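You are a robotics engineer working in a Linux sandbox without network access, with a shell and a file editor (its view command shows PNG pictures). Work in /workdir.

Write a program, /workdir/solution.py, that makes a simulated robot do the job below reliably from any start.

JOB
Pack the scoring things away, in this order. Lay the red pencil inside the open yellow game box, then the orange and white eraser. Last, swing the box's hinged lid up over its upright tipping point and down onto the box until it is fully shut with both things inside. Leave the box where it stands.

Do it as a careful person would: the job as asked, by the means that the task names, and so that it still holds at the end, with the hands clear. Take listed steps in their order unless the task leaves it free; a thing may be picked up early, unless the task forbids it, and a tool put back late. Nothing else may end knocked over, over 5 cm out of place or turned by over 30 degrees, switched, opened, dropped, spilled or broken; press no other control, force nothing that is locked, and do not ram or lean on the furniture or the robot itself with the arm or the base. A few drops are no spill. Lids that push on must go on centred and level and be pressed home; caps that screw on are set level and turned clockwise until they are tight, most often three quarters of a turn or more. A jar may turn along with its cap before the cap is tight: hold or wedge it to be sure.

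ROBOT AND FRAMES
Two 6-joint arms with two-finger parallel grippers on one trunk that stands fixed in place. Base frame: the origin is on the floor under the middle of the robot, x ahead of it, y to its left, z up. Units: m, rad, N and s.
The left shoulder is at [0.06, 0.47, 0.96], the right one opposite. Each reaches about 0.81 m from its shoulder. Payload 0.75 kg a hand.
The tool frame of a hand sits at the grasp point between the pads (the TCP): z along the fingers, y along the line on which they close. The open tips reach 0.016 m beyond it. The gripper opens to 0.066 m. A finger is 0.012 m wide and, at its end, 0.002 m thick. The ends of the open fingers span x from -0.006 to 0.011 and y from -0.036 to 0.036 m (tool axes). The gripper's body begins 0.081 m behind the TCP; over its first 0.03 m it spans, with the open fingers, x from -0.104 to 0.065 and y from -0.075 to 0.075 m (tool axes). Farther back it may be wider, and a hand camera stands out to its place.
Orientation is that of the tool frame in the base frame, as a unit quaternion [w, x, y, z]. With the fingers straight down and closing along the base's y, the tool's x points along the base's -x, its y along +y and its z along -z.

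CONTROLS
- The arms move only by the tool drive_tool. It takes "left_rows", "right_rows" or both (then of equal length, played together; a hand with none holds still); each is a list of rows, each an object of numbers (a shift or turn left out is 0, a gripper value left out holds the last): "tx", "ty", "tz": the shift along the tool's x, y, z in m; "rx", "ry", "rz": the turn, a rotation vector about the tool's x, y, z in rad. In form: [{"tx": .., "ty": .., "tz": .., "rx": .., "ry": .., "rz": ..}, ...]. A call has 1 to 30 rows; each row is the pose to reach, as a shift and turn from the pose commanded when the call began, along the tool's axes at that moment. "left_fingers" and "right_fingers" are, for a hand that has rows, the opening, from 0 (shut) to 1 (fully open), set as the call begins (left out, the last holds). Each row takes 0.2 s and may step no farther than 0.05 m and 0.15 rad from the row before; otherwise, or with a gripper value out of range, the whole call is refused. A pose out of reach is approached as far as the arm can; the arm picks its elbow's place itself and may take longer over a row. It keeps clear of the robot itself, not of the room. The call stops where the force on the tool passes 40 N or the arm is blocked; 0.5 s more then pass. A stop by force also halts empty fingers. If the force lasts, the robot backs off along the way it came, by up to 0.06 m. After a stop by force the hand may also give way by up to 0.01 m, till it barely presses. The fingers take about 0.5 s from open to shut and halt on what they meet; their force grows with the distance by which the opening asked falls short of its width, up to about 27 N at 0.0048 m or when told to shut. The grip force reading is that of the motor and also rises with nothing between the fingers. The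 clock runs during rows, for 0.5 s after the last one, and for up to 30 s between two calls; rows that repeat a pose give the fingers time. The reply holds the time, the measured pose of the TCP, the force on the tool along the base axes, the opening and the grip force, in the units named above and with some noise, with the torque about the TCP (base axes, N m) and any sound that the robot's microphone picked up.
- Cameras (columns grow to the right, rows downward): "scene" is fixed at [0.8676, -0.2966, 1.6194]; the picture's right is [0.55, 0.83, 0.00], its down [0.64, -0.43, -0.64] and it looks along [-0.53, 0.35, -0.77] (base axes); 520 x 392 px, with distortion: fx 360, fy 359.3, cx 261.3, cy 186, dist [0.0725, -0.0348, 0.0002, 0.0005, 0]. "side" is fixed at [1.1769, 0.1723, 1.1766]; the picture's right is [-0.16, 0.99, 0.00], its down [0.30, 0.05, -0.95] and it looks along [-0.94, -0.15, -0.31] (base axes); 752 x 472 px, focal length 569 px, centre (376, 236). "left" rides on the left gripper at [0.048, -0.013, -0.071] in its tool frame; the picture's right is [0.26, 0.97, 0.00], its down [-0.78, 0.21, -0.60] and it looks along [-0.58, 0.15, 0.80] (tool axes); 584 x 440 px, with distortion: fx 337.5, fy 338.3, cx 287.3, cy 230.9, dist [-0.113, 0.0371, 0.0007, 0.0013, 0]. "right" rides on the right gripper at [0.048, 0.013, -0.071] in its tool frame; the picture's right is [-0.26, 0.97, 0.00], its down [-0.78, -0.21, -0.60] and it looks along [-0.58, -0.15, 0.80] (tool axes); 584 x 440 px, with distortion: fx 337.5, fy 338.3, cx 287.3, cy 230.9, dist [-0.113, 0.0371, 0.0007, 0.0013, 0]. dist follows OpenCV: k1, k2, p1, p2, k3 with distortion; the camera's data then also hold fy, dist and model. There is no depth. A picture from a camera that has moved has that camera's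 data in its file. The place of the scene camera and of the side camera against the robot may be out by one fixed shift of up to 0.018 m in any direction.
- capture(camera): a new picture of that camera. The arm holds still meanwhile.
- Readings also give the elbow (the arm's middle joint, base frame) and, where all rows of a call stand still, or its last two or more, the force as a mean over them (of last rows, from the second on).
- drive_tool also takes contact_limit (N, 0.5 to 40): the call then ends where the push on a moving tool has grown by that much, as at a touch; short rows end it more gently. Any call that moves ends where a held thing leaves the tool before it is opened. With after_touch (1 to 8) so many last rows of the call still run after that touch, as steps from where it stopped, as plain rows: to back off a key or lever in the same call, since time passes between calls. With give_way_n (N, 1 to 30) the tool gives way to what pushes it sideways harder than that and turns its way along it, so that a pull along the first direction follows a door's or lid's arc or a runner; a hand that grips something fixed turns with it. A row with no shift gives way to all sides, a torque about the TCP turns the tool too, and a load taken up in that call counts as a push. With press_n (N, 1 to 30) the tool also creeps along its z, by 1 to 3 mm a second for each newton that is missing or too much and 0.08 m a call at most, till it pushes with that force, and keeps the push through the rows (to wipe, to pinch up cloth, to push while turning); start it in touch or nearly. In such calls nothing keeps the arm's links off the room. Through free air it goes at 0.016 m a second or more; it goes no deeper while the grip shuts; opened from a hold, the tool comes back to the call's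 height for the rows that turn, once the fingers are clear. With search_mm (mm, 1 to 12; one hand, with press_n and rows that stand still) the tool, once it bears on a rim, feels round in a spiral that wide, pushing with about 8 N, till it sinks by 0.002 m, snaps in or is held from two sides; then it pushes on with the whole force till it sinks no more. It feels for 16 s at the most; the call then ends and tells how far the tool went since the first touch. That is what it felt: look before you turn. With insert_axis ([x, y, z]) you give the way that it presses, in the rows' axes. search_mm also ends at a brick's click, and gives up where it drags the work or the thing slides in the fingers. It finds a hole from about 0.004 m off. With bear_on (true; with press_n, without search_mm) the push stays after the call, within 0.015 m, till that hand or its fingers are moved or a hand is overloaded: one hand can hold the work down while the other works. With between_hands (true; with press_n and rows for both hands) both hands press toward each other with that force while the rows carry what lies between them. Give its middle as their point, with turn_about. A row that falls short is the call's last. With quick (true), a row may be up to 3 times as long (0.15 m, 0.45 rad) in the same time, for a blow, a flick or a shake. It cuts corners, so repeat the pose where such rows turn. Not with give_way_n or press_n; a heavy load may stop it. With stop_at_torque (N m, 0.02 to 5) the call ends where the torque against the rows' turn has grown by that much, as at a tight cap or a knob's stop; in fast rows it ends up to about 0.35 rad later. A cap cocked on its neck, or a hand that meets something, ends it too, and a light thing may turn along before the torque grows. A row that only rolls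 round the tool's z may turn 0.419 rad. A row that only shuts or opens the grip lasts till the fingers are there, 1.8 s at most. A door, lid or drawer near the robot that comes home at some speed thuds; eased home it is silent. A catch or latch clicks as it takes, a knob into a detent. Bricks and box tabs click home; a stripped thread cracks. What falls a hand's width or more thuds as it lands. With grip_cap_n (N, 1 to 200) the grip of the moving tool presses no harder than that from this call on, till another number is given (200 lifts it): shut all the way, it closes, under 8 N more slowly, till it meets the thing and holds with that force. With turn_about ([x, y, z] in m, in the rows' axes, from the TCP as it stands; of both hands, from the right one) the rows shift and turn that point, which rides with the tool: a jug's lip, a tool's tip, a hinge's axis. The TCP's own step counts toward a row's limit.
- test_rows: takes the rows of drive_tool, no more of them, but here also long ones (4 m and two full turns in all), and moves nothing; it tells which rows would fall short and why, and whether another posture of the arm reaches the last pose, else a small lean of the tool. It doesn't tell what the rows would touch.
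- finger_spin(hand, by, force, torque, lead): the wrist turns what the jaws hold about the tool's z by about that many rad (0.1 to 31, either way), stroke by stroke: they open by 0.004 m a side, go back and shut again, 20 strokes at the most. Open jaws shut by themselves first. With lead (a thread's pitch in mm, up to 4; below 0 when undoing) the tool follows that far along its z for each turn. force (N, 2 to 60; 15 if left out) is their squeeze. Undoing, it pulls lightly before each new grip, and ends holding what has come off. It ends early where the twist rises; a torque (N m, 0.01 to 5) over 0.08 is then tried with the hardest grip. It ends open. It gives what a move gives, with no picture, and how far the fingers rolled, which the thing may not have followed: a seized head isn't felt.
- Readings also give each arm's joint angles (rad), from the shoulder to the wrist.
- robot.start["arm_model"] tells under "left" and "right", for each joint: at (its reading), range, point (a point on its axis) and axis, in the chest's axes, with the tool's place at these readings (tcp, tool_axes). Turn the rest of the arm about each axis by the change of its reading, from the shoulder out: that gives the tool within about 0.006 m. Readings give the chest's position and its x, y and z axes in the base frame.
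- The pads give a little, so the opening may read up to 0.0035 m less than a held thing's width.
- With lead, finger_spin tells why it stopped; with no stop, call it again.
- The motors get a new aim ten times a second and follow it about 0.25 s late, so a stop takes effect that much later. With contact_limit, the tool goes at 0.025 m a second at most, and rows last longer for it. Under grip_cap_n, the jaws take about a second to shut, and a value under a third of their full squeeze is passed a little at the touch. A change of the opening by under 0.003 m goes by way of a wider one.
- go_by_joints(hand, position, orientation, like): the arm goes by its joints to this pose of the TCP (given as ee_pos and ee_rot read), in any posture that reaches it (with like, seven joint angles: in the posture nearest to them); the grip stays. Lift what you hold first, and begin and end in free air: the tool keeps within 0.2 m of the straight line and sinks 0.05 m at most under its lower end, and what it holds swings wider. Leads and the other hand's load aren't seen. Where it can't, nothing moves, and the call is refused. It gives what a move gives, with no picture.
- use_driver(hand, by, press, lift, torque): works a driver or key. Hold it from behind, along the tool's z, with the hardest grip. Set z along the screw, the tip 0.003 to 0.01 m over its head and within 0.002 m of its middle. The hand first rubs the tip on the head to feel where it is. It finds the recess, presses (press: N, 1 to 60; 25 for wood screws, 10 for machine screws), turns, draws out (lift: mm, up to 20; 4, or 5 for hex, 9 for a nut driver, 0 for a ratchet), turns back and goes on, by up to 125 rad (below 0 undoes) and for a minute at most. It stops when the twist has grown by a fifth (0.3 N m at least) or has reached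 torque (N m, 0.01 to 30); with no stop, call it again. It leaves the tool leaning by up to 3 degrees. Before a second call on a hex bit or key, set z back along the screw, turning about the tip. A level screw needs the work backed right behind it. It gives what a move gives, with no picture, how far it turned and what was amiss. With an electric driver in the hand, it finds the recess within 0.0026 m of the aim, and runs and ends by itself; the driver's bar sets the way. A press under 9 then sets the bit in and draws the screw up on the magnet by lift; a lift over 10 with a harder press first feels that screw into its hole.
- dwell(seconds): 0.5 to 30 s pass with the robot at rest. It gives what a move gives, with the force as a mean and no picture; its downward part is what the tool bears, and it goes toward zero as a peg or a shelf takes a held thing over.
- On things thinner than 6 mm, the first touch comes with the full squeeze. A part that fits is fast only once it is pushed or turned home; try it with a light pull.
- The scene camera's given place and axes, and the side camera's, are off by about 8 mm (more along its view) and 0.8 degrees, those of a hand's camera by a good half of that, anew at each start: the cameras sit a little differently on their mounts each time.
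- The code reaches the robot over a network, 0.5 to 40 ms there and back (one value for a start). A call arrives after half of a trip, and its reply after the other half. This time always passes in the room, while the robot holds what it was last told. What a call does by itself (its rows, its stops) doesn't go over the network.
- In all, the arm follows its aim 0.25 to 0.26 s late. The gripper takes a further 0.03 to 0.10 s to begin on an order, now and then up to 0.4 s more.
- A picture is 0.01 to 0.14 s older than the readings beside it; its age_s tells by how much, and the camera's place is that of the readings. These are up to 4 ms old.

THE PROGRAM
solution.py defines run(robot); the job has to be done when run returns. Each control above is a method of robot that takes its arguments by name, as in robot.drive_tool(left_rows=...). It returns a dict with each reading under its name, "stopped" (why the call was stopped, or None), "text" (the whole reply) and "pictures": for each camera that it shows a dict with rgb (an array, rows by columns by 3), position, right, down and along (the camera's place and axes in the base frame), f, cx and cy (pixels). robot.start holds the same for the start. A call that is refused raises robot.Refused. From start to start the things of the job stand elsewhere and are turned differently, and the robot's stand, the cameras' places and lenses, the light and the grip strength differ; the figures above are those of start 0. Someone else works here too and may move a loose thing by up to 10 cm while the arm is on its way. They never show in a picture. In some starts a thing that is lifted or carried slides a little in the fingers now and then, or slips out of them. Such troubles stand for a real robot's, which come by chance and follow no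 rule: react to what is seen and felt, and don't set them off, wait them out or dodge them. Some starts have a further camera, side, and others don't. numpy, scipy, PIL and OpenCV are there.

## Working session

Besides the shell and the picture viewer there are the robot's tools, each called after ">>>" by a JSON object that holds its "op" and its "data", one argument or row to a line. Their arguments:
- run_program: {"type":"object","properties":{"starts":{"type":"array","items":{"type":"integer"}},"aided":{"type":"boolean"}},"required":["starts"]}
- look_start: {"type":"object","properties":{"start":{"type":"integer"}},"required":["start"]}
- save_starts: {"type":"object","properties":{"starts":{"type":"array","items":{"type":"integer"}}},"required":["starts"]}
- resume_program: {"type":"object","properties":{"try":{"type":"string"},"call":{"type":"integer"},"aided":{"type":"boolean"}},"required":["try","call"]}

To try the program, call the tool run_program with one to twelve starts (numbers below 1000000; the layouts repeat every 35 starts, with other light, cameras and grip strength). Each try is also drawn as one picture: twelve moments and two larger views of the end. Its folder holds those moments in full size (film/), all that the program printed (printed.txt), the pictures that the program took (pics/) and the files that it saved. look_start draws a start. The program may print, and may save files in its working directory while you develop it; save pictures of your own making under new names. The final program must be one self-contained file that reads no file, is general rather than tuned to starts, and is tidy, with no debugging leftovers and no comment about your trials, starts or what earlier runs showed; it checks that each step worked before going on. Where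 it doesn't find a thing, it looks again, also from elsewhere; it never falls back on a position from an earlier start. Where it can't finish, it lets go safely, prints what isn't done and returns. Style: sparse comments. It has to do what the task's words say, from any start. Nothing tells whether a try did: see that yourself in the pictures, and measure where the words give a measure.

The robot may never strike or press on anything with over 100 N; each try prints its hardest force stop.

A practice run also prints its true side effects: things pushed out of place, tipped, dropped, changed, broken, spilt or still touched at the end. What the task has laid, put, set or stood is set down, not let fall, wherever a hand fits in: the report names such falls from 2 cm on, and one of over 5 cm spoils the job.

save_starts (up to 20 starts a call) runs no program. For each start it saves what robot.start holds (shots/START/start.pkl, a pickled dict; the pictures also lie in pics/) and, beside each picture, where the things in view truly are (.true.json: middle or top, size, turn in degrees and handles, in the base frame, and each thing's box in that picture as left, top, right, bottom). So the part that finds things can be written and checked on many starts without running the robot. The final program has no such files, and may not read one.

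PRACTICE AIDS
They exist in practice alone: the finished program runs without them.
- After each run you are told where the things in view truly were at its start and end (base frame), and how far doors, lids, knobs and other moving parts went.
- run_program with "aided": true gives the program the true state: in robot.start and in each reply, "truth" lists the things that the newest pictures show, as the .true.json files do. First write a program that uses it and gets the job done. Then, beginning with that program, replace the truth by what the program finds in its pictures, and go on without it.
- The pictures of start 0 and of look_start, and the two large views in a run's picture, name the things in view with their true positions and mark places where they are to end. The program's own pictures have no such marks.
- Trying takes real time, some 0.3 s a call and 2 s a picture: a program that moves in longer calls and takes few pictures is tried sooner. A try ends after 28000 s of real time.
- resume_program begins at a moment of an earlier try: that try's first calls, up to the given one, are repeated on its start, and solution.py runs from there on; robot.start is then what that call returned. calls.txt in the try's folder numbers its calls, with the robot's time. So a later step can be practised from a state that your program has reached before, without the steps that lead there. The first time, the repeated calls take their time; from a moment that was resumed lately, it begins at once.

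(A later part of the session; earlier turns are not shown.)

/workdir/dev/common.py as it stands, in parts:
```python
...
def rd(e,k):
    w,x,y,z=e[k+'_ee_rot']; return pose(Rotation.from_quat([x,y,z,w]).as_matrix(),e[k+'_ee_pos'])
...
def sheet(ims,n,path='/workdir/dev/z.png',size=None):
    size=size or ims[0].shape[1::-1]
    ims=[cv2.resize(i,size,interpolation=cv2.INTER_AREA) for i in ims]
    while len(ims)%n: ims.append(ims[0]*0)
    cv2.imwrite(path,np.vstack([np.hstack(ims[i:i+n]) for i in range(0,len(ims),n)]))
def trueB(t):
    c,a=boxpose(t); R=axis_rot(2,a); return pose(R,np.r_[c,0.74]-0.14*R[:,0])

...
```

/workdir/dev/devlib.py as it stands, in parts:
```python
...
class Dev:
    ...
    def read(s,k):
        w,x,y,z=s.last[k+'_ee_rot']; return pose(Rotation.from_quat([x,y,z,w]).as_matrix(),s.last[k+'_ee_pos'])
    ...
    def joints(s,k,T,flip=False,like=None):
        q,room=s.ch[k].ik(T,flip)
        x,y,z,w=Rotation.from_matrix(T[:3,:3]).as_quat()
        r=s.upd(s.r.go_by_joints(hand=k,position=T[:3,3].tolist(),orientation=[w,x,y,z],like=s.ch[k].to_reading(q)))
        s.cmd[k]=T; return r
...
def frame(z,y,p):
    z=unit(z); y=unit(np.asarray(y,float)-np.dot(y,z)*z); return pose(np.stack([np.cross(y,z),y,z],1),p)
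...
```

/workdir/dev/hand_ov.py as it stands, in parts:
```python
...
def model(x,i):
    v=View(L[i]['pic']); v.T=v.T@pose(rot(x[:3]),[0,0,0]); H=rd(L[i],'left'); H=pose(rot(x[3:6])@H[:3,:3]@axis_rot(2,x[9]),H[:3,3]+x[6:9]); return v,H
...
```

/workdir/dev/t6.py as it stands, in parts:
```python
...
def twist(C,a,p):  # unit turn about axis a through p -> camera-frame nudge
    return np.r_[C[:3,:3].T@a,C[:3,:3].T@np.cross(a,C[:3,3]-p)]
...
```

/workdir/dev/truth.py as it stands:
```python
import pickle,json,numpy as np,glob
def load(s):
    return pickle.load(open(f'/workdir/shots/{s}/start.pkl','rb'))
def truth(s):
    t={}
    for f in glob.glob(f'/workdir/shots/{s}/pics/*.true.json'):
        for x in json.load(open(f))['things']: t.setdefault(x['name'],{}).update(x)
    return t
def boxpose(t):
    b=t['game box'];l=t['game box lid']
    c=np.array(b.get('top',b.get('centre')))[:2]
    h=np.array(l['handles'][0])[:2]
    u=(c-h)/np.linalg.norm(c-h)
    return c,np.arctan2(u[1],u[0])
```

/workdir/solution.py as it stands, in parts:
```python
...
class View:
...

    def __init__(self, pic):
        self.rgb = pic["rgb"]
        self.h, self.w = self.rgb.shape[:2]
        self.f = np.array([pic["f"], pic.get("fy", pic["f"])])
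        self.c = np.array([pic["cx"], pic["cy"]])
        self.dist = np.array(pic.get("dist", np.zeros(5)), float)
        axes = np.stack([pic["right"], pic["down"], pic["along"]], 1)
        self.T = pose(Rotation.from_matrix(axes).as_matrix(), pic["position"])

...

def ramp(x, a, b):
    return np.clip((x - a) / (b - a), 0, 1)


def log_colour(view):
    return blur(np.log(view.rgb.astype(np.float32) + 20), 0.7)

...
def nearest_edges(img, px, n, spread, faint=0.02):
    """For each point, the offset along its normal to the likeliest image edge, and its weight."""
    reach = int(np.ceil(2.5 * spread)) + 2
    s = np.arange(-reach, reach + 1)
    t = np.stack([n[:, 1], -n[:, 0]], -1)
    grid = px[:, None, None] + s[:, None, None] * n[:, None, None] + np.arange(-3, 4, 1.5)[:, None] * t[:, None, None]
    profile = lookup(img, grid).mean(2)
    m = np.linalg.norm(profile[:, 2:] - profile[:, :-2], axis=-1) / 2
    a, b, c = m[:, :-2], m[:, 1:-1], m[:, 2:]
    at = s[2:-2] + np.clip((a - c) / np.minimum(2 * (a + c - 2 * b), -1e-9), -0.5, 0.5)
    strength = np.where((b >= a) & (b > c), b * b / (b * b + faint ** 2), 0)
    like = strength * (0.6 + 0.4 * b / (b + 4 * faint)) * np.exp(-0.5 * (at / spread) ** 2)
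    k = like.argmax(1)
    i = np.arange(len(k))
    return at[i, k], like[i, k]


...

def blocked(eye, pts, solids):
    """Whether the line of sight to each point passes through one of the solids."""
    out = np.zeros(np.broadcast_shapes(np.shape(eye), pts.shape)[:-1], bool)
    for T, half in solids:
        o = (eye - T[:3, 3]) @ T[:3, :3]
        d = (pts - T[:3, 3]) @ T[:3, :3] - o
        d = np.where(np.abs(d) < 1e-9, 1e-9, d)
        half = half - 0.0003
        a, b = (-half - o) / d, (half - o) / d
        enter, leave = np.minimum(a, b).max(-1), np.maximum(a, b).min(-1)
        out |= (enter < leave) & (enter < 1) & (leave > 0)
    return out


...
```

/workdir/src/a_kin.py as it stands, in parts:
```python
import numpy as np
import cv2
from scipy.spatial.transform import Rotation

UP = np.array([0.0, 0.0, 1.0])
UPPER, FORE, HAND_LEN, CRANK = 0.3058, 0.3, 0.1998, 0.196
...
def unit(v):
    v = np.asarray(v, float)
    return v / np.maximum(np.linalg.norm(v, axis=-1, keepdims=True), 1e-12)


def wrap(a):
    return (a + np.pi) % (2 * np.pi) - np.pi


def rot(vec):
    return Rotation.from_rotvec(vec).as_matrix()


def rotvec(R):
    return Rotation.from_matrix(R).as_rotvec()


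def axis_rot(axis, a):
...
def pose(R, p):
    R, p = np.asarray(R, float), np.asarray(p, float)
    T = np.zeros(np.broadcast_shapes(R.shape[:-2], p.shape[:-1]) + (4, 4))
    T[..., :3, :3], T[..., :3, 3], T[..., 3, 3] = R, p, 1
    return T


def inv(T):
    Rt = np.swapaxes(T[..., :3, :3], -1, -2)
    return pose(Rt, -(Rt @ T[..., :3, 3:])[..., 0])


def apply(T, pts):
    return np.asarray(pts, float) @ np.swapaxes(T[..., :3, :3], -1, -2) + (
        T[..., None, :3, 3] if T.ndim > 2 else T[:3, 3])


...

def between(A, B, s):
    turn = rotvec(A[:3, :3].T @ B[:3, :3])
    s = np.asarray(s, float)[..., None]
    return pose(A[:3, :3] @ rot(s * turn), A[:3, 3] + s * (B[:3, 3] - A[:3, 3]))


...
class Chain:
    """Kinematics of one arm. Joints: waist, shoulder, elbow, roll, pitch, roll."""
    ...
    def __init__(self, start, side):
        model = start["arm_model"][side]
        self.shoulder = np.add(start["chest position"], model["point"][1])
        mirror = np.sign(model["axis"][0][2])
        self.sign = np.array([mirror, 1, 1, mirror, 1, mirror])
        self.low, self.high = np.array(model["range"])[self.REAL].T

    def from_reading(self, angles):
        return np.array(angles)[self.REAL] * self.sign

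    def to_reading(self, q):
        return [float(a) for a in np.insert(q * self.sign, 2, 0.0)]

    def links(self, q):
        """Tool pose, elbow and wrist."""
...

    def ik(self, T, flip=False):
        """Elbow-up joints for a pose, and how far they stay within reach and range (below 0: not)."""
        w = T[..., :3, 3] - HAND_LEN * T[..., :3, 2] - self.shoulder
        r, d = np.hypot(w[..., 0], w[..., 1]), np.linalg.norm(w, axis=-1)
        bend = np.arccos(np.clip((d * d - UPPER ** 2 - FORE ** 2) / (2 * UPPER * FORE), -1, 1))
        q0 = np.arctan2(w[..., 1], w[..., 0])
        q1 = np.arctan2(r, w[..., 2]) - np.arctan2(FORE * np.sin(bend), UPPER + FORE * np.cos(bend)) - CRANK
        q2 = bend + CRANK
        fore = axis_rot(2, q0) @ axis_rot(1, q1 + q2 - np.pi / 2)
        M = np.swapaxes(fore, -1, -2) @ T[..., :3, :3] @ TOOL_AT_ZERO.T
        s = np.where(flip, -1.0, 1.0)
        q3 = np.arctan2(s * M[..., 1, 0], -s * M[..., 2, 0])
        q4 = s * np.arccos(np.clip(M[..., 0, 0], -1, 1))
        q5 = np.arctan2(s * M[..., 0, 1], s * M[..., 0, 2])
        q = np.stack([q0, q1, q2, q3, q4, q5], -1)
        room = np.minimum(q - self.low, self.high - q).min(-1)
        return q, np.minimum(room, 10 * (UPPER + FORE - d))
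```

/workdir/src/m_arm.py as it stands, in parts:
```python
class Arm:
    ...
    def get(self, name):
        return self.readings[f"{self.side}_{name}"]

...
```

View /workdir/dev/z.png

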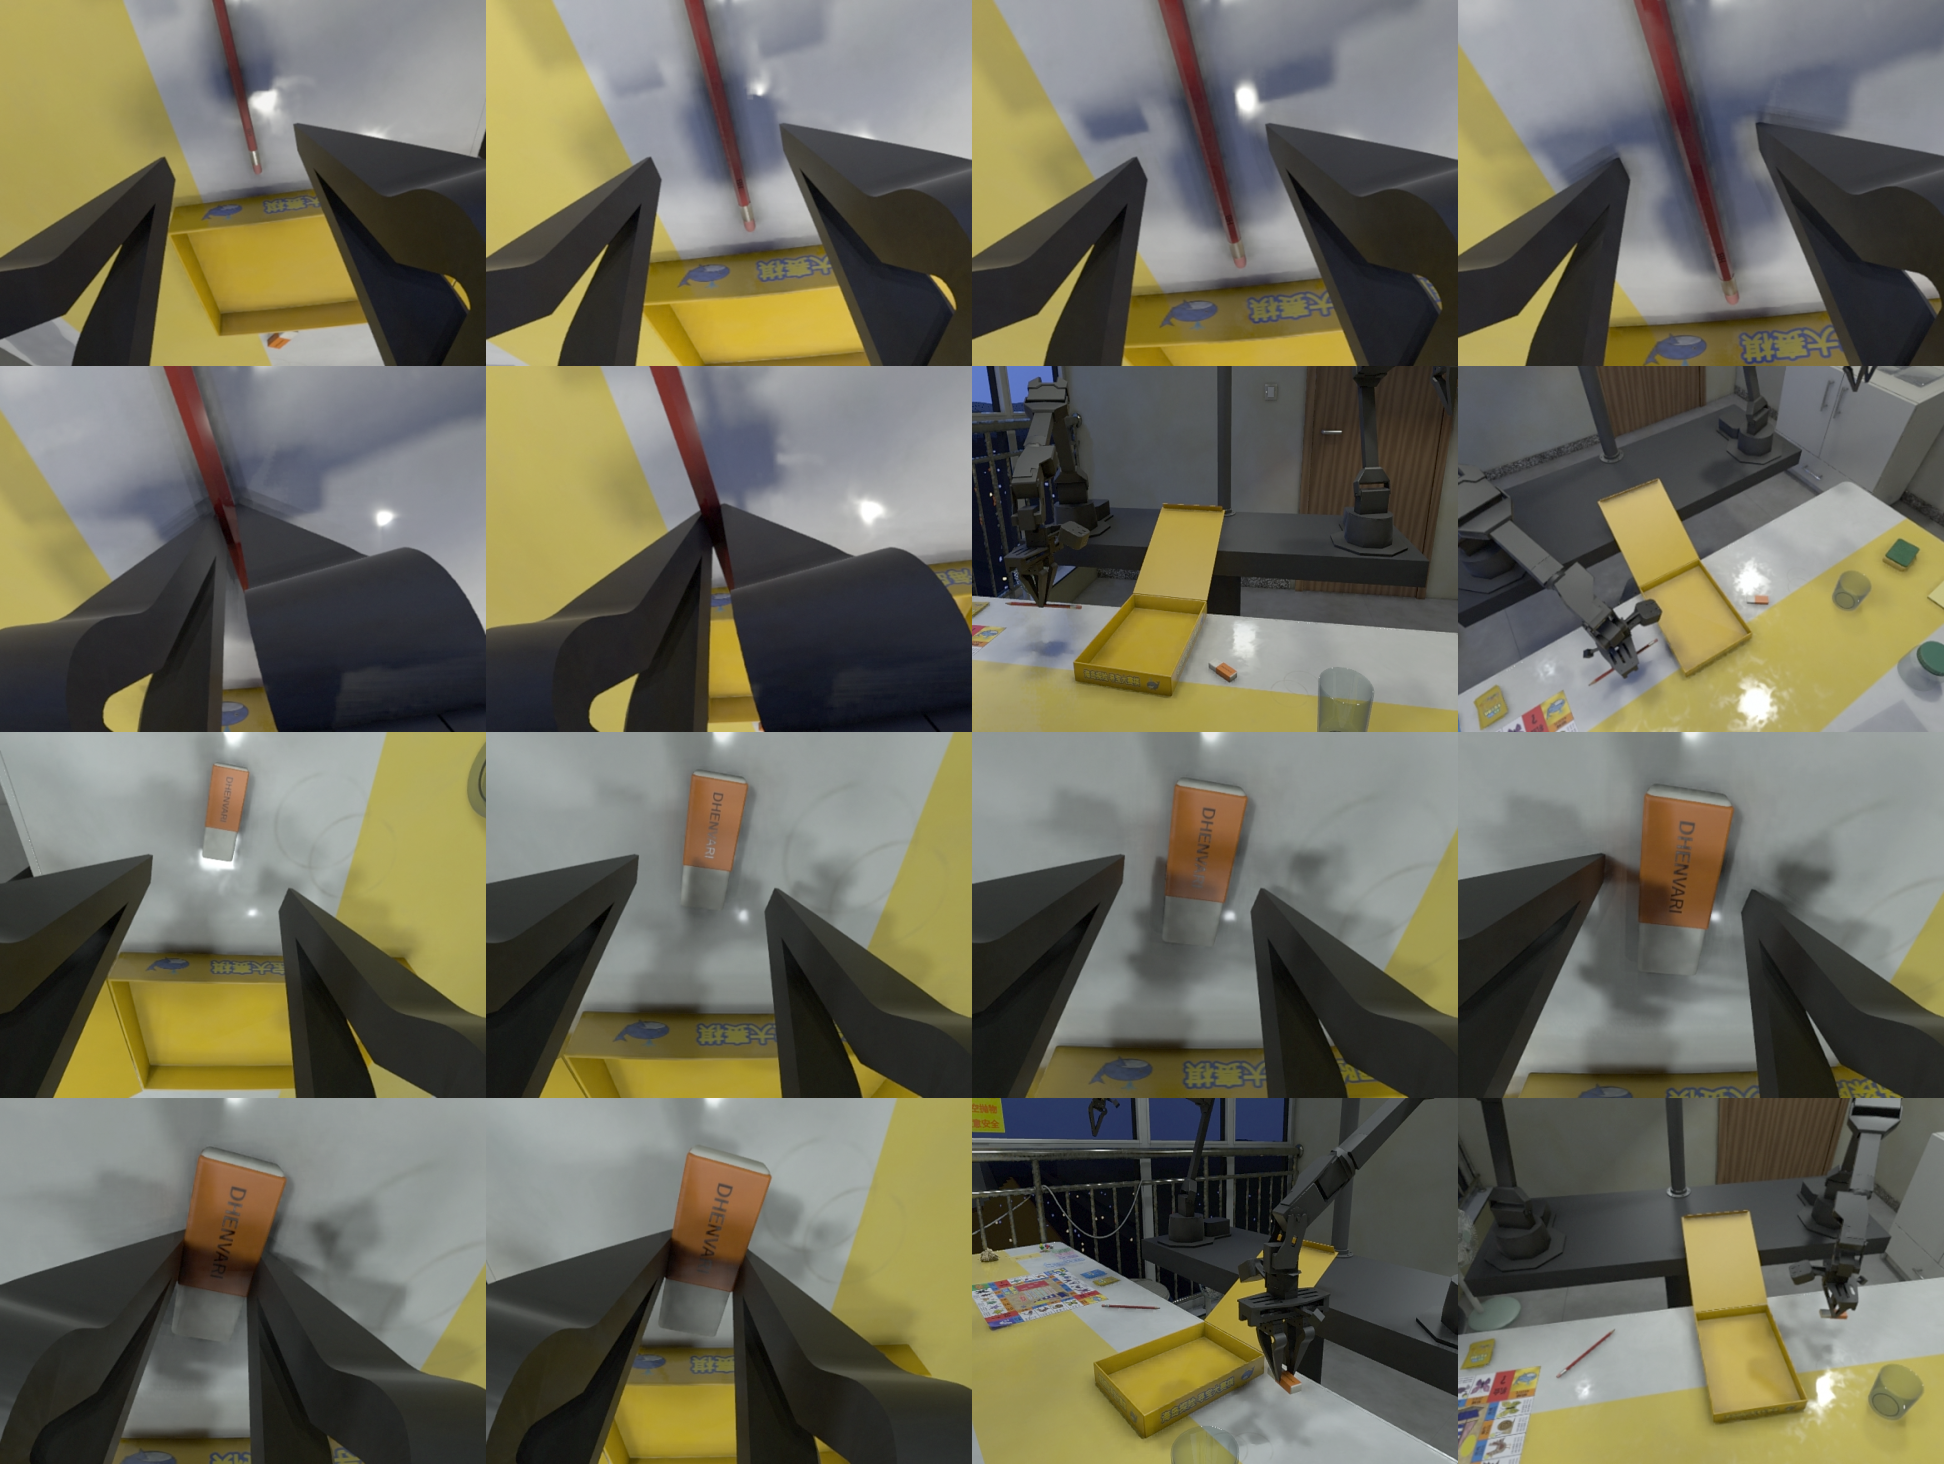

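```bash
cd /workdir; mkdir -p old; cp -r src old/src1
python - <<'EOF'
p='/workdir/src/a_kin.py'
s=open(p).read()
s=s.replace('''def between(A, B, s):''','''def nudged(T, twist):
    return T @ pose(rot(twist[..., :3]), twist[..., 3:6])


def twist_of(T):
    return np.r_[rotvec(T[:3, :3]), T[:3, 3]]


def aimed(z, y, p):
    """Pose at p with this z axis and its y axis as near as can be to y."""
    z = unit(z)
    x = unit(np.cross(y, z))
    return pose(np.stack([x, np.cross(z, x), np.broadcast_to(z, x.shape)], -1), p)


def flat(x, y, yaw, z):
    return pose(axis_rot(2, yaw), np.stack(np.broadcast_arrays(x, y, z), -1))


def combinations(*values):
    return [g.ravel() for g in np.meshgrid(*values, indexing="ij")]


def between(A, B, s):''')
s=s.replace('''def rot(vec):
    return Rotation.from_rotvec(vec).as_matrix()''','''def ramp(x, a, b):
    return np.clip((x - a) / (b - a), 0, 1)


def rot(vec):
    return Rotation.from_rotvec(np.reshape(vec, (-1, 3))).as_matrix().reshape(np.shape(vec) + (3,))''')
s=s.replace('''        self.low, self.high''','''        self.low, self.high''')
s=s.replace('''    def to_reading(self, q):
        return [float(a) for a in np.insert(q * self.sign, 2, 0.0)]

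''','')
s=s.replace('''    def ik(self, T, flip=False):''','''    def ik(self, T):''')
s=s.replace('''        s = np.where(flip, -1.0, 1.0)
        q3 = np.arctan2(s * M[..., 1, 0], -s * M[..., 2, 0])
        q4 = s * np.arccos(np.clip(M[..., 0, 0], -1, 1))
        q5 = np.arctan2(s * M[..., 0, 1], s * M[..., 0, 2])
        q = np.stack([q0, q1, q2, q3, q4, q5], -1)
        room = np.minimum(q - self.low, self.high - q).min(-1)
        return q, np.minimum(room, 10 * (UPPER + FORE - d))''','''        q = np.stack([q0, q1, q2, np.arctan2(M[..., 1, 0], -M[..., 2, 0]), np.arccos(np.clip(M[..., 0, 0], -1, 1)),
                      np.arctan2(M[..., 0, 1], M[..., 0, 2])], -1)
        return q, np.minimum(q - self.low, self.high - q).min(-1)''')
s=s.replace('''        self.low, self.high = np.array(model["range"])[self.REAL].T
''','''        self.low, self.high = np.array(model["range"])[self.REAL].T
        # A straight elbow or wrist is singular.
        self.low[2], self.low[4] = CRANK + 0.2, 0.15
''')
open(p,'w').write(s)
EOF
cat > src/c_model.py <<'EOF'


# The box's frame lies on the table under the middle of the hinge, x toward the front wall.
TABLE = 0.74
BOX_L, BOX_W, BOX_H, WALL, FLOOR = 0.28, 0.2, 0.035, 0.0025, 0.004
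HINGE_Z, LID_L, FLAP, FLAP_AT = 0.037, 0.2855, 0.0145, 0.2805
WIDE_OPEN, PROPPED = np.radians(150), np.radians(100)
MAX_GAP, TIP_Z, PAD_X = 0.066, 0.016, 0.0022
SIDES = {"left": 1, "right": -1}


def lid_frame(angle):
    """Lid in the box's frame: x from the hinge to the free edge, z out of its printed face."""
    return pose(axis_rot(1, -np.asarray(angle)), [0, 0, HINGE_Z])


def finger_balls(opening):
    balls = []
    for s in (1, -1):
        for t in (0.015, 0.1, 0.21, 0.34, 0.48, 0.64, 0.82, 1.0):
            r = 0.0012 + 0.009 * t
            balls += [[PAD_X + k * (0.004 + 0.023 * t - r), s * (opening / 2 + 0.007 * t + r), TIP_Z - 0.068 * t, r]
                      for k in (1, -1)]
    return np.array(balls)


def body_balls(side, opening):
    s = -SIDES[side]
    balls = [[x, k * (opening / 2 + 0.016), -0.068, 0.012] for x in (-0.008, 0.01) for k in (1, -1)]
    balls += [[x, y, -0.088, 0.016] for x in (-0.011, 0.009) for y in np.linspace(-0.064, 0.064, 7)]
    balls += [[-0.08, y, -0.114, 0.029] for y in (-0.007, 0.007)]
    balls += [[0, 0, -0.118, 0.032], [-0.045, 0, -0.125, 0.02], [0.053, s * 0.014, -0.081, 0.014],
              [0.033, s * 0.007, -0.088, 0.008], [0, 0, -0.155, 0.042], [0, 0, -HAND_LEN, 0.042]]
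    return np.array(balls)


def limb_balls(chain, elbow, wrist):
    fore = wrist[..., None, :] + np.linspace(0.14, 1, 7)[:, None] * (elbow - wrist)[..., None, :]
    upper = elbow[..., None, :] + np.array([0.2, 0.4, 0.6])[:, None] * (chain.shoulder - elbow)[..., None, :]
    return np.concatenate([fore, upper], -2), np.full(10, 0.04)


def slab(T, low, high):
    low, high = np.array(low, float), np.array(high, float)
    return T @ pose(np.eye(3), (low + high) / 2), (high - low) / 2


def slab_distance(pts, solid):
    T, half = solid
    d = np.abs((pts - T[..., None, :3, 3]) @ T[..., :3, :3]) - half
    out = np.maximum(d, 0)
    return np.sqrt(np.einsum("...i,...i", out, out)) + np.minimum(d.max(-1), 0)


def wall_slabs(B):
    w = BOX_W / 2
    return [slab(B, [0, -w, 0], [WALL, w, BOX_H]), slab(B, [BOX_L - WALL, -w, 0], [BOX_L, w, BOX_H]),
            slab(B, [0, -w, 0], [BOX_L, WALL - w, BOX_H]), slab(B, [0, w - WALL, 0], [BOX_L, w, BOX_H])]


def lid_slabs(B, angle):
    T, w = B @ lid_frame(angle), BOX_W / 2
    return [slab(T, [0, -w, -0.001], [LID_L, w, 0.001]),
            slab(T, [FLAP_AT - 0.001, 0.004 - w, -FLAP], [FLAP_AT + 0.001, w - 0.004, 0])]


def inside_by(pts, B):
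    """How far points lie inside the tray's outline (below 0: outside)."""
    d = np.abs((pts - B[:3, 3]) @ B[:3, :2] - [BOX_L / 2, 0]) - [BOX_L / 2, BOX_W / 2]
    return -np.hypot(np.maximum(d[..., 0], 0), np.maximum(d[..., 1], 0)) - np.minimum(d.max(-1), 0)


STAND = slab(np.eye(4), [-0.3, -0.62, 0.78], [0.17, 0.62, 0.833])
EOF
cat > src/b_cam.py <<'EOF'


class View:
    """A picture with its lens, its camera's pose and the pixels that the arms cover."""

    def __init__(self, pic):
        self.rgb = pic["rgb"]
        self.h, self.w = self.rgb.shape[:2]
        self.f = np.array([pic["f"], pic.get("fy", pic["f"])])
        self.c = np.array([pic["cx"], pic["cy"]])
        self.dist = np.array(pic.get("dist", np.zeros(5)), float)
        axes = np.stack([pic["right"], pic["down"], pic["along"]], 1)
        self.T = pose(Rotation.from_matrix(axes).as_matrix(), pic["position"])
        self.log = blur(np.log(self.rgb.astype(np.float32) + 20), 0.7)
        self.covered = np.zeros((self.h, self.w), np.float32)

    def project(self, pts, T=None):
        """Pixels of points, and whether each lies in the picture."""
        T = self.T if T is None else T
        p = (pts - T[..., None, :3, 3]) @ T[..., :3, :3]
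        z = np.maximum(p[..., 2], 1e-3)
        x, y = p[..., 0] / z, p[..., 1] / z
        r2 = np.minimum(x * x + y * y, 2.0)
        k1, k2, p1, p2, k3 = self.dist
        k = 1 + r2 * (k1 + r2 * (k2 + r2 * k3))
        u = (x * k + 2 * p1 * x * y + p2 * (r2 + 2 * x * x)) * self.f[0] + self.c[0]
        v = (y * k + 2 * p2 * x * y + p1 * (r2 + 2 * y * y)) * self.f[1] + self.c[1]
        inside = (r2 < 2.0) & (p[..., 2] > 0.01) & (u > 1) & (u < self.w - 2) & (v > 1) & (v < self.h - 2)
        return np.clip(np.stack([u, v], -1), -1e4, 1e4), inside

    def sees(self, pts, T=None):
        px, inside = self.project(pts, T)
        return px, inside & (lookup(self.covered, px) < 0.5)

    def cover_balls(self, centres, radii):
        depth = (centres - self.T[:3, 3]) @ self.T[:3, 2]
        for px, z, r in zip(self.project(centres)[0], depth, radii):
            if z > 2 * r:
                cv2.circle(self.covered, tuple(int(a) for a in px), int(self.f[0] * r / z) + 2, 1.0, -1)

    def cover_fingers(self, mount, balls):
        near = np.zeros((self.h, self.w), np.uint8)
        for finger in (balls[balls[:, 1] > 0], balls[balls[:, 1] < 0]):
            pts = np.concatenate([finger[:, :3] + finger[:, 3:] * d for d in np.r_[np.eye(3), -np.eye(3)]])
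            p = apply(inv(mount), pts)
            px = p[:, :2] / np.maximum(p[:, 2:], 0.004) * self.f * 0.95 + self.c
            cv2.fillConvexPoly(near, cv2.convexHull(px.astype(np.int32)), 1)
        dark = np.ptp(self.log, axis=-1) < 0.3
        dark &= self.log.mean(-1) < np.percentile(self.log.mean(-1)[near > 0], 70) + 0.25
        self.covered[grown(near, 4) | grown(grown(near, 30) & dark, 4)] = 1


def lookup(img, px):
    """Bilinear samples of an image at any array of pixel places."""
    rows = np.asarray(px, np.float32).reshape(-1, 2)
    n = len(rows)
    rows = np.concatenate([rows, np.zeros((1024 - n % 1024, 2), np.float32)]).reshape(-1, 1024, 2)
    out = cv2.remap(img, rows, None, cv2.INTER_LINEAR, borderMode=cv2.BORDER_REPLICATE)
    return out.reshape((-1,) + img.shape[2:])[:n].reshape(px.shape[:-1] + img.shape[2:])


def blur(img, sigma):
    return cv2.GaussianBlur(img, (0, 0), sigma)


def grown(mask, px):
    return cv2.dilate(mask.astype(np.uint8), cv2.getStructuringElement(cv2.MORPH_ELLIPSE, (2 * px + 1,) * 2)) > 0
EOF
cat > src/d_edges.py <<'EOF'


def blocked(eye, pts, solids):
    """Whether the line of sight to each point passes through one of the solids."""
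    out = np.zeros(np.broadcast_shapes(np.shape(eye), pts.shape)[:-1], bool)
    for T, half in solids:
        o = (eye - T[:3, 3]) @ T[:3, :3]
        d = (pts - T[:3, 3]) @ T[:3, :3] - o
        d = np.where(np.abs(d) < 1e-9, 1e-9, d)
        a, b = (-half - o) / d, (half - o) / d
        enter, leave = np.minimum(a, b).max(-1), np.maximum(a, b).min(-1)
        out |= (enter < leave) & (enter < 1) & (leave > 0)
    return out


def along_segments(segments, count):
    a, b = np.array(segments, float).transpose(1, 0, 2)
    s = (np.arange(count) + 0.5) / count
    return (a[:, None] + s[:, None] * (b - a)[:, None]).reshape(-1, 3), np.repeat(unit(b - a), count, 0)


def ring(x0, x1, w, z):
    c = [[x0, -w, z], [x1, -w, z], [x1, w, z], [x0, w, z]]
    return [(c[i], c[(i + 1) % 4]) for i in range(4)]


def box_outline(angle, count):
    """Points and directions on the edges of the tray and the lid, in the box's frame."""
    w, L = BOX_W / 2, lid_frame(angle)
    tray = ring(0, BOX_L, w, BOX_H) + ring(0, BOX_L, w, 0) + ring(WALL, BOX_L - WALL, w - WALL, FLOOR + 0.0007)
    lid = ring(0, LID_L, w + 0.0005, -0.0005)[:3] + [([FLAP_AT, 0.01 - w, -FLAP], [FLAP_AT, w - 0.01, -FLAP])]
    return along_segments(tray + [apply(L, edge) for edge in lid], count)


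def unhidden(eye, pts, angle):
    lid = slab(lid_frame(angle), [0.003, 0.002 - BOX_W / 2, 0], [FLAP_AT, BOX_W / 2 - 0.002, 0.0002])
    walls = [(T, half - 0.0003) for T, half in wall_slabs(np.eye(4))]
    return ~blocked(eye, pts + 0.003 * unit(eye - pts), walls + [lid])


def edge_field(view):
    """Directions of the edges on and beside yellow, as doubled angles of near unit length."""
    r, g, b = np.moveaxis(blur(view.rgb.astype(np.float32), 1.0), -1, 0) + 4
    yellow = ramp(1 - b / g, 0.15, 0.35) * ramp(g / r, 0.5, 0.6) * ramp(g / r, 1.15, 1.05) * ramp(r, 25, 45)
    weight = cv2.dilate(yellow, np.ones((5, 5))) * (1 - view.covered)
    gx, gy = cv2.Sobel(view.log, -1, 1, 0, scale=0.125), cv2.Sobel(view.log, -1, 0, 1, scale=0.125)
    xx, yy, xy = (gx * gx).sum(-1), (gy * gy).sum(-1), (gx * gy).sum(-1)
    return (np.stack([xx - yy, 2 * xy], -1) * (weight / (xx + yy + 0.04 ** 2))[..., None]).astype(np.float32)


def edge_normals(view, pts, along, T):
    t = unit(view.project(pts + 0.002 * along, T)[0] - view.project(pts, T)[0])
    return np.stack([-t[..., 1], t[..., 0]], -1)


def field_score(view, field, pts, normals, T):
    px, inside = view.project(pts, T)
    f, nx, ny = lookup(field, px), normals[..., 0], normals[..., 1]
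    return ((f[..., 0] * (nx * nx - ny * ny) + f[..., 1] * 2 * nx * ny) * inside).sum(-1)


def nearest_edges(img, px, n, spread, faint=0.02):
    """For each point, the offset along its normal to the likeliest image edge, and its weight."""
    reach = int(np.ceil(2.5 * spread)) + 2
    s = np.arange(-reach, reach + 1)
    t = np.stack([n[:, 1], -n[:, 0]], -1)
    grid = px[:, None, None] + s[:, None, None] * n[:, None, None] + np.arange(-3, 4, 1.5)[:, None] * t[:, None, None]
    profile = lookup(img, grid).mean(2)
    m = np.linalg.norm(profile[:, 2:] - profile[:, :-2], axis=-1) / 2
    a, b, c = m[:, :-2], m[:, 1:-1], m[:, 2:]
    at = s[2:-2] + np.clip((a - c) / np.minimum(2 * (a + c - 2 * b), -1e-9), -0.5, 0.5)
    strength = np.where((b >= a) & (b > c), b * b / (b * b + faint ** 2), 0)
    like = strength * (0.6 + 0.4 * b / (b + 4 * faint)) * np.exp(-0.5 * (at / spread) ** 2)
    k = like.argmax(1)
    i = np.arange(len(k))
    return at[i, k], like[i, k]


def refine_outline(view, camera, angle, prior, y):
    """Fits y, a twist of the camera (in the box's frame) and a turn of the lid, to the picture's edges."""
    stiffness = np.linalg.inv(prior)
    for spread in (7, 5, 4, 3, 2.5, 2, 1.5, 1.3, 1.3):
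        T = nudged(camera, y)
        pts, along = box_outline(angle + y[6], 32)
        px, ok = view.sees(pts, T)
        ok &= unhidden(T[:3, 3], pts, angle + y[6])
        if ok.sum() < 12:
            return None
        pts, px, n = pts[ok], px[ok], edge_normals(view, pts[ok], along[ok], T)
        offset, weight = nearest_edges(view.log, px, n, spread)
        moved = list(view.project(pts, nudged(camera, y[:6] + 1e-5 * np.eye(6)))[0])
        moved.append(view.project(box_outline(angle + y[6] + 1e-5, 32)[0][ok], T)[0])
        J = ((np.array(moved) - px) * n).sum(-1).T / 1e-5
        pull = J.T * weight / (1.5 * spread) ** 2
        y = y + np.linalg.solve(pull @ J + stiffness, pull @ offset - stiffness @ y)
    score = weight.sum() - 0.3 * len(weight) - 0.5 * y @ stiffness @ y
    return Fit(score, weight.mean(), len(weight), y, np.linalg.inv(0.5 * pull @ J + stiffness))


def fit_outline(view, camera, angle, prior, rng, tries=4):
    field = blur(edge_field(view), 3)
    guesses = np.r_[np.zeros((1, 7)), rng.normal(size=(2400, 7)) @ np.linalg.cholesky(prior).T * 1.2]
    guesses[:, 6] = np.round(guesses[:, 6] / 0.03) * 0.03
    scores = -0.05 * (guesses @ np.linalg.inv(prior) * guesses).sum(1)
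    for turn in np.unique(guesses[:, 6]):
        pts, along = box_outline(angle + turn, 10)
        ok = unhidden(camera[:3, 3], pts, angle + turn)
        pick = guesses[:, 6] == turn
        normals = edge_normals(view, pts[ok], along[ok], camera)
        scores[pick] += field_score(view, field, pts[ok], normals, nudged(camera, guesses[pick]))
    marks = apply(inv(nudged(camera, guesses)), box_outline(angle, 1)[0])
    marks = unit(marks) * view.f[0]
    fits = []
    for _ in range(tries):
        i = scores.argmax()
        fits.append(refine_outline(view, camera, angle, prior, guesses[i]))
        scores[np.linalg.norm(marks - marks[i], axis=-1).mean(1) < 6] = -np.inf
    return max(filter(None, fits), default=None, key=lambda fit: fit.score)


def box_candidates(views, angle, count):
    """Likeliest places (x, y, heading) of the box on the whole table, best first."""
    x, y = combinations(np.arange(0.26, 0.76, 0.016), np.arange(-0.4, 0.4, 0.016))
    headings = np.arange(0, 2 * np.pi, np.pi / 36)
    pts, along = box_outline(angle, 6)
    places = np.array([[x - BOX_L / 2 * np.cos(a), y - BOX_L / 2 * np.sin(a), 0 * x + a] for a in headings])
    places = places.transpose(0, 2, 1)
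    scores = np.zeros(places.shape[:2])
    for view in views:
        field = blur(edge_field(view), 2.5)
        for i, place in enumerate(places):
            T = inv(flat(*place.T, TABLE)) @ view.T
            ok = unhidden(T[:, :3, 3].mean(0), pts, angle)
            scores[i] += field_score(view, field, pts[ok], edge_normals(view, pts[ok], along[ok], T), T)
    places, scores, found = places.reshape(-1, 3), scores.ravel(), []
    for _ in range(count):
        found.append(places[scores.argmax()])
        d = places - found[-1]
        scores[(np.hypot(d[:, 0], d[:, 1]) < 0.03) & (np.abs(wrap(d[:, 2])) < 0.2)] = -np.inf
    return found
EOF
cat > src/e_world.py <<'EOF'


class World:
    """Kalman estimate of the box, its lid, and the errors of the cameras and the arms' joints."""

    SLOTS = {"box": np.arange(4), "scene": np.arange(4, 10), "side": np.arange(10, 16),
             "left": np.arange(16, 28), "right": np.arange(28, 40)}

    def __init__(self, chains):
        self.chains, self.rng = chains, np.random.default_rng(0)
        self.x = np.zeros(40)
        self.x[3] = WIDE_OPEN
        fixed = [0.01] * 3 + [0.011] * 3
        arm = [0.02, 0.015, 0.015, 0.05, 0.035, 0.035] + [0.006] * 3 + [0.004] * 3
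        self.P = np.diag(np.square([0.015, 0.015, 0.06, 0.04] + 2 * fixed + 2 * arm))
        for side, chain in chains.items():
            # Over the table, the fingertips lie within some millimetres of their reading.
            q = chain.ik(aimed(-UP, [0, 1, 0], [0.45, 0.2 * SIDES[side], TABLE + 0.05]))[0]
            self.correct(self.tip_slope(side, q), np.zeros(3), 0.005)

    @property
    def box(self):
        return flat(*self.x[:3], TABLE)

    @property
    def lid(self):
        return self.x[3]

    def solids(self):
        return wall_slabs(self.box) + lid_slabs(self.box, self.lid)

    def offsets(self, side):
        return self.x[self.SLOTS[side][:6]]

    def tip_slope(self, side, q):
        along, at = self.chains[side].axes(q)
        J = np.zeros((3, 40))
        J[:, self.SLOTS[side][:6]] = np.cross(along, apply(self.chains[side].fk(q), [0, 0, TIP_Z]) - at).T
        return J

    def correct(self, J, error, sigma):
        gain = self.P @ J.T @ np.linalg.inv(J @ self.P @ J.T + sigma ** 2 * np.eye(len(J)))
        self.x, self.P = self.x + gain @ error, self.P - gain @ J @ self.P

    def loosen(self, shift=0.0, turn=0.0, lid=0.0):
        self.P[:4, :4] += np.diag(np.square([shift, shift, turn, lid]))

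    def set_box(self, slots, values, sigmas):
        self.x[slots] = values
        self.P[slots, :] = self.P[:, slots] = 0
        self.P[slots, slots] = np.square(sigmas)

    def camera(self, view, x):
        error = x[self.SLOTS[view.name]]
        if view.name not in SIDES:
            return nudged(view.given, error)
        fk = self.chains[view.name].fk
        return nudged(fk(view.joints + error[:6]) @ inv(fk(view.joints)) @ view.given, error[6:])

    def observe(self, view, tries=4):
        """Takes in what a picture shows of the box and sets the picture's pose. Returns the fit if it is good."""
        def in_box(x):
            return inv(flat(*x[:3], TABLE)) @ self.camera(view, x)

        camera, J = in_box(self.x), np.zeros((7, 40))
        for i in np.r_[0:3, self.SLOTS[view.name]]:
            J[:6, i] = twist_of(inv(camera) @ in_box(self.x + 1e-5 * np.eye(40)[i])) / 1e-5
        J[6, 3] = 1
        noise = [0.009] * 3 + [0.002] * 3 if view.name in SIDES else [0.0015] * 3 + [0.001] * 3
        prior = J @ self.P @ J.T + np.diag(np.square(noise + [0.006]))
        fit = fit_outline(view, camera, self.lid, prior, self.rng, tries)
        good = fit is not None and fit.match > 0.52 and fit.score > 10
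        if good:
            gain = self.P @ J.T @ np.linalg.inv(prior)
            self.x, self.P = self.x + gain @ fit.change, self.P - gain @ (prior - fit.spread) @ gain.T
        view.T = self.camera(view, self.x)
        return fit if good else None

    def find_box(self, views):
        """Searches the whole table for the box."""
        x, P, best = self.x, self.P, (40, self.x, self.P, False)
        for view in views:
            view.T = self.camera(view, x)
        for place in box_candidates(views, self.lid, 6):
            self.x, self.P = x.copy(), P.copy()
            self.set_box([0, 1, 2], place, [0.012, 0.012, 0.05])
            score = sum(fit.score for fit in (self.observe(view, 2) for view in views) if fit)
            if score > best[0]:
                best = score, self.x, self.P, True
        _, self.x, self.P, found = best
        for view in views:
            view.T = self.camera(view, self.x)
        return found
EOF
python - <<'EOF'
p='/workdir/src/a_kin.py'
s=open(p).read()
s=s.replace('import numpy as np\nimport cv2\n','from collections import namedtuple\n\nimport cv2\nimport numpy as np\n')
open(p,'w').write(s)
p='/workdir/src/b_cam.py'
s=open(p).read()
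s=s.replace('''    def __init__(self, pic):
        self.rgb = pic["rgb"]''','''    def __init__(self, name, pic, joints=None):
        self.name, self.joints, self.rgb = name, joints, pic["rgb"]''')
s=s.replace('self.T = pose(Rotation','self.T = self.given = pose(Rotation')
open(p,'w').write(s)
p='/workdir/src/d_edges.py'
s=open(p).read()
s=s.replace('''

def blocked(''','''

Fit = namedtuple("Fit", "score match count change spread")


def blocked(''',1)
open(p,'w').write(s)
EOF
cat > dev/p1.py <<'EOF'
exec(open('/workdir/dev/common.py').read())
np.set_printoptions(precision=1,suppress=True,linewidth=220)
def mkview(e,name,pic,chains):
    qs={k:chains[k].ik(rd(e,k))[0] for k in SIDES}; v=View(name,pic,qs.get(name))
    for k,c in chains.items():
        T,el,wr=c.links(qs[k]); op=e[k+'_opening']
        if k==name: v.cover_fingers(inv(T)@v.given,finger_balls(op)); continue
        b=np.r_[finger_balls(op),body_balls(k,op)]; p,r=limb_balls(c,el,wr); v.cover_balls(np.r_[apply(T,b[:,:3]),p],np.r_[b[:,3]+0.005,r])
    return v
if __name__=='__main__':
  cams=sys.argv[1].split(','); out={}
  for s in range(40):
    st=load(s); ch={k:Chain(st,k) for k in SIDES}; W=World(ch); V=[mkview(st,n,st['pictures'][n],ch) for n in cams]
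    t0=time.time(); ok=W.find_box(V); B=trueB(truth(s)); d=twist_of(inv(B)@W.box); F=[W.observe(v) for v in V]
    print(s,ok,'mm',d[3:5]*1e3,'deg %.1f lid %.1f'%(np.degrees(d[2]),np.degrees(W.lid)),[f and (round(f.score),round(f.match,2),f.count) for f in F],'t %.1f'%(time.time()-t0),flush=True); out[s]=(W.x,W.P)
  pickle.dump(out,open(f'dev/box_{len(cams)}.pkl','wb'))
EOF
(OMP_NUM_THREADS=1 python dev/p1.py scene > dev/o1.txt 2>&1 &  OMP_NUM_THREADS=1 python dev/p1.py scene,side > dev/o2.txt 2>&1; wait); cat dev/o1.txt dev/o2.txt | sed 's/np.float64//g'
```

```text
0 True mm [7.8 4.3] deg 0.5 lid 148.9 [(203, (0.83), 382)] t 3.0
1 True mm [ 23.4 -26.6] deg 0.4 lid 150.0 [(200, (0.87), 353)] t 2.8
2 True mm [-5.8 16.4] deg -0.4 lid 152.3 [(205, (0.84), 380)] t 2.9
3 True mm [6.2 2.5] deg 0.0 lid 150.1 [(212, (0.87), 376)] t 2.7
4 True mm [14.1 -4.1] deg 0.1 lid 149.8 [(182, (0.83), 342)] t 3.4
5 True mm [ 13.2 -11.6] deg 0.1 lid 148.7 [(194, (0.81), 381)] t 3.1
6 True mm [ 0.  -0.9] deg -0.1 lid 148.9 [(213, (0.86), 381)] t 2.9
7 True mm [-14.2  10. ] deg 0.1 lid 149.4 [(200, (0.83), 379)] t 2.9
8 True mm [-13.8  -6.4] deg -1.1 lid 150.0 [(192, (0.84), 354)] t 3.1
9 True mm [-17.8  18.7] deg -1.2 lid 149.4 [(207, (0.85), 378)] t 2.9
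10 True mm [25.8  1.3] deg 0.2 lid 150.3 [(216, (0.86), 383)] t 3.3
11 True mm [15.9  8.4] deg 0.7 lid 151.3 [(210, (0.85), 380)] t 3.8
12 True mm [-16.3   3.3] deg 0.8 lid 149.5 [(173, (0.79), 350)] t 2.8
13 True mm [ 16.5 -24.9] deg 1.1 lid 150.2 [(209, (0.85), 381)] t 2.9
14 True mm [ 9.9 11.9] deg 1.0 lid 149.9 [(184, (0.82), 352)] t 2.8
15 True mm [ 6.5 -7.7] deg -0.1 lid 149.1 [(210, (0.85), 381)] t 2.7
16 True mm [ 12.6 -19.4] deg 0.3 lid 150.3 [(200, (0.87), 352)] t 2.6
17 True mm [ 15.7 -22.3] deg 0.3 lid 148.6 [(215, (0.86), 382)] t 2.7
18 True mm [17.1  3.3] deg 0.3 lid 150.0 [(180, (0.82), 344)] t 2.7
19 True mm [27.2 -1.2] deg 0.1 lid 148.4 [(202, (0.83), 382)] t 2.6
20 True mm [21.4  8.7] deg 0.6 lid 150.4 [(192, (0.85), 348)] t 2.7
21 True mm [ 1.  25.3] deg -0.5 lid 149.9 [(213, (0.83), 408)] t 2.8
22 True mm [ 17.3 -13.3] deg 0.5 lid 149.7 [(230, (0.86), 408)] t 2.7
23 True mm [ 0.  -0.9] deg -0.4 lid 148.6 [(188, (0.79), 382)] t 2.8
24 True mm [26.1 -7.6] deg 0.4 lid 150.9 [(181, (0.84), 337)] t 2.7
25 True mm [ -4.6 -40.1] deg 0.8 lid 149.0 [(213, (0.86), 380)] t 2.7
26 True mm [-6.3  2.6] deg 0.1 lid 149.2 [(215, (0.87), 380)] t 2.7
27 True mm [-9.   6.7] deg 0.6 lid 150.3 [(211, (0.85), 382)] t 2.7
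28 True mm [-16.8 -16.4] deg -0.5 lid 149.1 [(195, (0.82), 375)] t 2.6
29 True mm [-2.1 -8.9] deg 1.2 lid 148.7 [(202, (0.83), 381)] t 2.6
30 True mm [ -5.  -10.6] deg 0.3 lid 149.4 [(209, (0.85), 381)] t 2.7
31 True mm [11.3  2.4] deg -0.1 lid 149.3 [(208, (0.85), 380)] t 2.6
32 True mm [ 8.  -6.8] deg -0.3 lid 149.1 [(203, (0.83), 381)] t 2.6
33 True mm [-7.  16.4] deg 0.4 lid 150.3 [(225, (0.84), 417)] t 2.7
34 True mm [11.5  9.5] deg 0.0 lid 150.1 [(203, (0.83), 381)] t 2.9
35 True mm [ 5.6 24.3] deg -0.7 lid 149.3 [(187, (0.79), 381)] t 3.2
36 True mm [-2.   8.4] deg 0.5 lid 149.9 [(203, (0.83), 380)] t 2.8
37 True mm [14.9  0.9] deg 0.3 lid 148.5 [(210, (0.85), 382)] t 2.7
38 True mm [14.2 13.9] deg -0.8 lid 149.6 [(190, (0.86), 338)] t 2.8
39 True mm [-1.8  1.5] deg 0.0 lid 150.0 [(197, (0.86), 352)] t 2.9
0 True mm [-6.7 -7.1] deg 0.5 lid 150.3 [(201, (0.83), 382), (195, (0.77), 420)] t 6.3
1 True mm [  6.3 -11.1] deg 0.5 lid 149.6 [(201, (0.87), 353), (206, (0.84), 383)] t 5.9
2 True mm [5.6 4.8] deg 0.2 lid 149.9 [(208, (0.85), 380), (210, (0.86), 378)] t 4.7
3 True mm [ 7.3 12.2] deg 0.0 lid 149.8 [(212, (0.87), 376), (184, (0.87), 324)] t 5.0
4 True mm [3.1 3.8] deg 0.2 lid 149.8 [(182, (0.83), 342), (197, (0.82), 376)] t 4.7
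5 True mm [-0.3 12.8] deg -0.2 lid 149.5 [(193, (0.81), 381), (233, (0.84), 434)] t 4.6
6 True mm [-2.8 -1.9] deg 0.2 lid 149.6 [(212, (0.86), 381), (205, (0.84), 386)] t 5.9
7 True mm [-23.5   1.7] deg 0.1 lid 149.6 [(195, (0.82), 379), (181, (0.85), 327)] t 4.7
8 True mm [-5.  -5.6] deg -0.1 lid 150.0 [(193, (0.85), 354), (204, (0.78), 427)] t 4.7
9 True mm [-11.9  -9.5] deg -0.0 lid 149.5 [(209, (0.85), 378), (200, (0.84), 376)] t 4.6
10 True mm [15.3  5.3] deg 0.2 lid 149.4 [(215, (0.86), 383), (208, (0.8), 414)] t 4.5
11 True mm [-6.6  3.8] deg 0.4 lid 151.0 [(209, (0.85), 380), (216, (0.79), 442)] t 4.5
12 True mm [-11.3   6.9] deg 0.7 lid 149.5 [(173, (0.79), 350), (205, (0.81), 399)] t 4.5
13 True mm [1.  5.2] deg -0.0 lid 150.0 [(209, (0.85), 381), (152, (0.68), 398)] t 4.6
14 True mm [-0.8  1.7] deg 0.7 lid 149.3 [(184, (0.82), 352), (206, (0.85), 377)] t 4.4
15 True mm [ 8.1 -7.5] deg -0.1 lid 150.2 [(208, (0.85), 381), (205, (0.83), 387)] t 4.3
16 True mm [  8.1 -15. ] deg 0.6 lid 150.3 [(200, (0.87), 352), (200, (0.8), 400)] t 4.1
17 True mm [-11.9 -13.5] deg 0.8 lid 148.8 [(214, (0.86), 382), (205, (0.81), 405)] t 4.2
18 True mm [6.5 3.4] deg -0.1 lid 149.3 [(180, (0.82), 344), (168, (0.79), 344)] t 4.2
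19 True mm [3.7 5.8] deg -0.2 lid 150.9 [(190, (0.8), 382), (210, (0.82), 405)] t 4.2
20 True mm [6.6 3. ] deg 0.1 lid 149.8 [(192, (0.85), 348), (168, (0.8), 334)] t 4.4
21 True mm [10.   1.1] deg 0.1 lid 149.6 [(206, (0.84), 380), (181, (0.85), 331)] t 5.0
22 True mm [ 4.9 -4.2] deg 0.0 lid 150.6 [(229, (0.86), 408), (182, (0.75), 409)] t 5.1
23 True mm [-8.9  0.1] deg -0.3 lid 149.6 [(188, (0.8), 382), (188, (0.77), 399)] t 4.9
24 True mm [ 8.4 -5.7] deg -0.1 lid 149.7 [(170, (0.84), 315), (175, (0.84), 326)] t 4.5
25 True mm [  0.8 -16.9] deg 0.6 lid 150.0 [(212, (0.86), 380), (201, (0.82), 389)] t 5.4
26 True mm [2.8 6.7] deg -0.3 lid 149.7 [(215, (0.87), 380), (211, (0.79), 433)] t 5.5
27 True mm [-12.4  13.2] deg 0.1 lid 148.9 [(220, (0.84), 412), (222, (0.81), 438)] t 5.1
28 True mm [-1.  -3.5] deg -0.1 lid 150.5 [(192, (0.81), 375), (199, (0.8), 402)] t 5.0
29 True mm [-2.1 -8.1] deg 0.7 lid 150.2 [(201, (0.83), 381), (213, (0.83), 405)] t 5.1
30 True mm [ 2.8 -4.8] deg -0.2 lid 149.1 [(208, (0.85), 381), (205, (0.8), 408)] t 5.1
31 True mm [-12.4   0.2] deg -0.2 lid 148.7 [(209, (0.85), 380), (211, (0.82), 405)] t 4.9
32 True mm [7.1 1.7] deg -0.1 lid 149.1 [(204, (0.83), 381), (183, (0.82), 351)] t 4.3
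33 True mm [-3.3 -1.8] deg 0.5 lid 149.9 [(224, (0.84), 417), (176, (0.75), 388)] t 4.3
34 True mm [-7.5 10. ] deg -0.1 lid 150.3 [(207, (0.85), 380), (214, (0.84), 398)] t 4.1
35 True mm [-2.3  5. ] deg 0.4 lid 150.9 [(178, (0.77), 382), (227, (0.82), 442)] t 4.1
36 True mm [13.9  0.6] deg 0.3 lid 149.8 [(203, (0.83), 380), (180, (0.84), 335)] t 4.0
37 True mm [1.1 8.9] deg 0.2 lid 150.1 [(203, (0.84), 382), (201, (0.78), 418)] t 4.1
38 True mm [8.7 8.8] deg -0.4 lid 149.7 [(190, (0.86), 338), (174, (0.76), 378)] t 4.2
39 True mm [ -4.2 -12.6] deg 0.5 lid 149.9 [(197, (0.86), 352), (204, (0.82), 397)] t 4.7
```

```bash
cd /workdir; cat > dev/p2.py <<'EOF'
exec(open('/workdir/dev/p1.py').read().split("if __name__")[0])
X=pickle.load(open('dev/box_2.pkl','rb')); ims=[]
for s in range(35):
    st=load(s); ch={k:Chain(st,k) for k in SIDES}; W=World(ch); W.x,W.P=X[s]; v=mkview(st,'scene',st['pictures']['scene'],ch); v.T=W.camera(v,W.x)
    x,y=np.meshgrid(np.arange(0.95,0.15,-0.0035),np.arange(0.7,-0.7,-0.0035),indexing='ij'); P=np.stack([x,y,0*x+0.744],-1)
    px,ok=v.project(P); im=bgr(lookup(v.rgb,px)*ok[...,None].astype(np.uint8)); cv2.putText(im,str(s),(3,15),0,0.5,(0,255,0),2)
    for xx in(0.3,0.5,0.7):
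        for yy in(-0.4,0,0.4): cv2.circle(im,(int((0.7-yy)/0.0035),int((0.95-xx)/0.0035)),1,(255,0,0),-1)
    ims.append(im)
sheet(ims,5)
EOF
OMP_NUM_THREADS=1 python dev/p2.py
```

```text
(no output)
```

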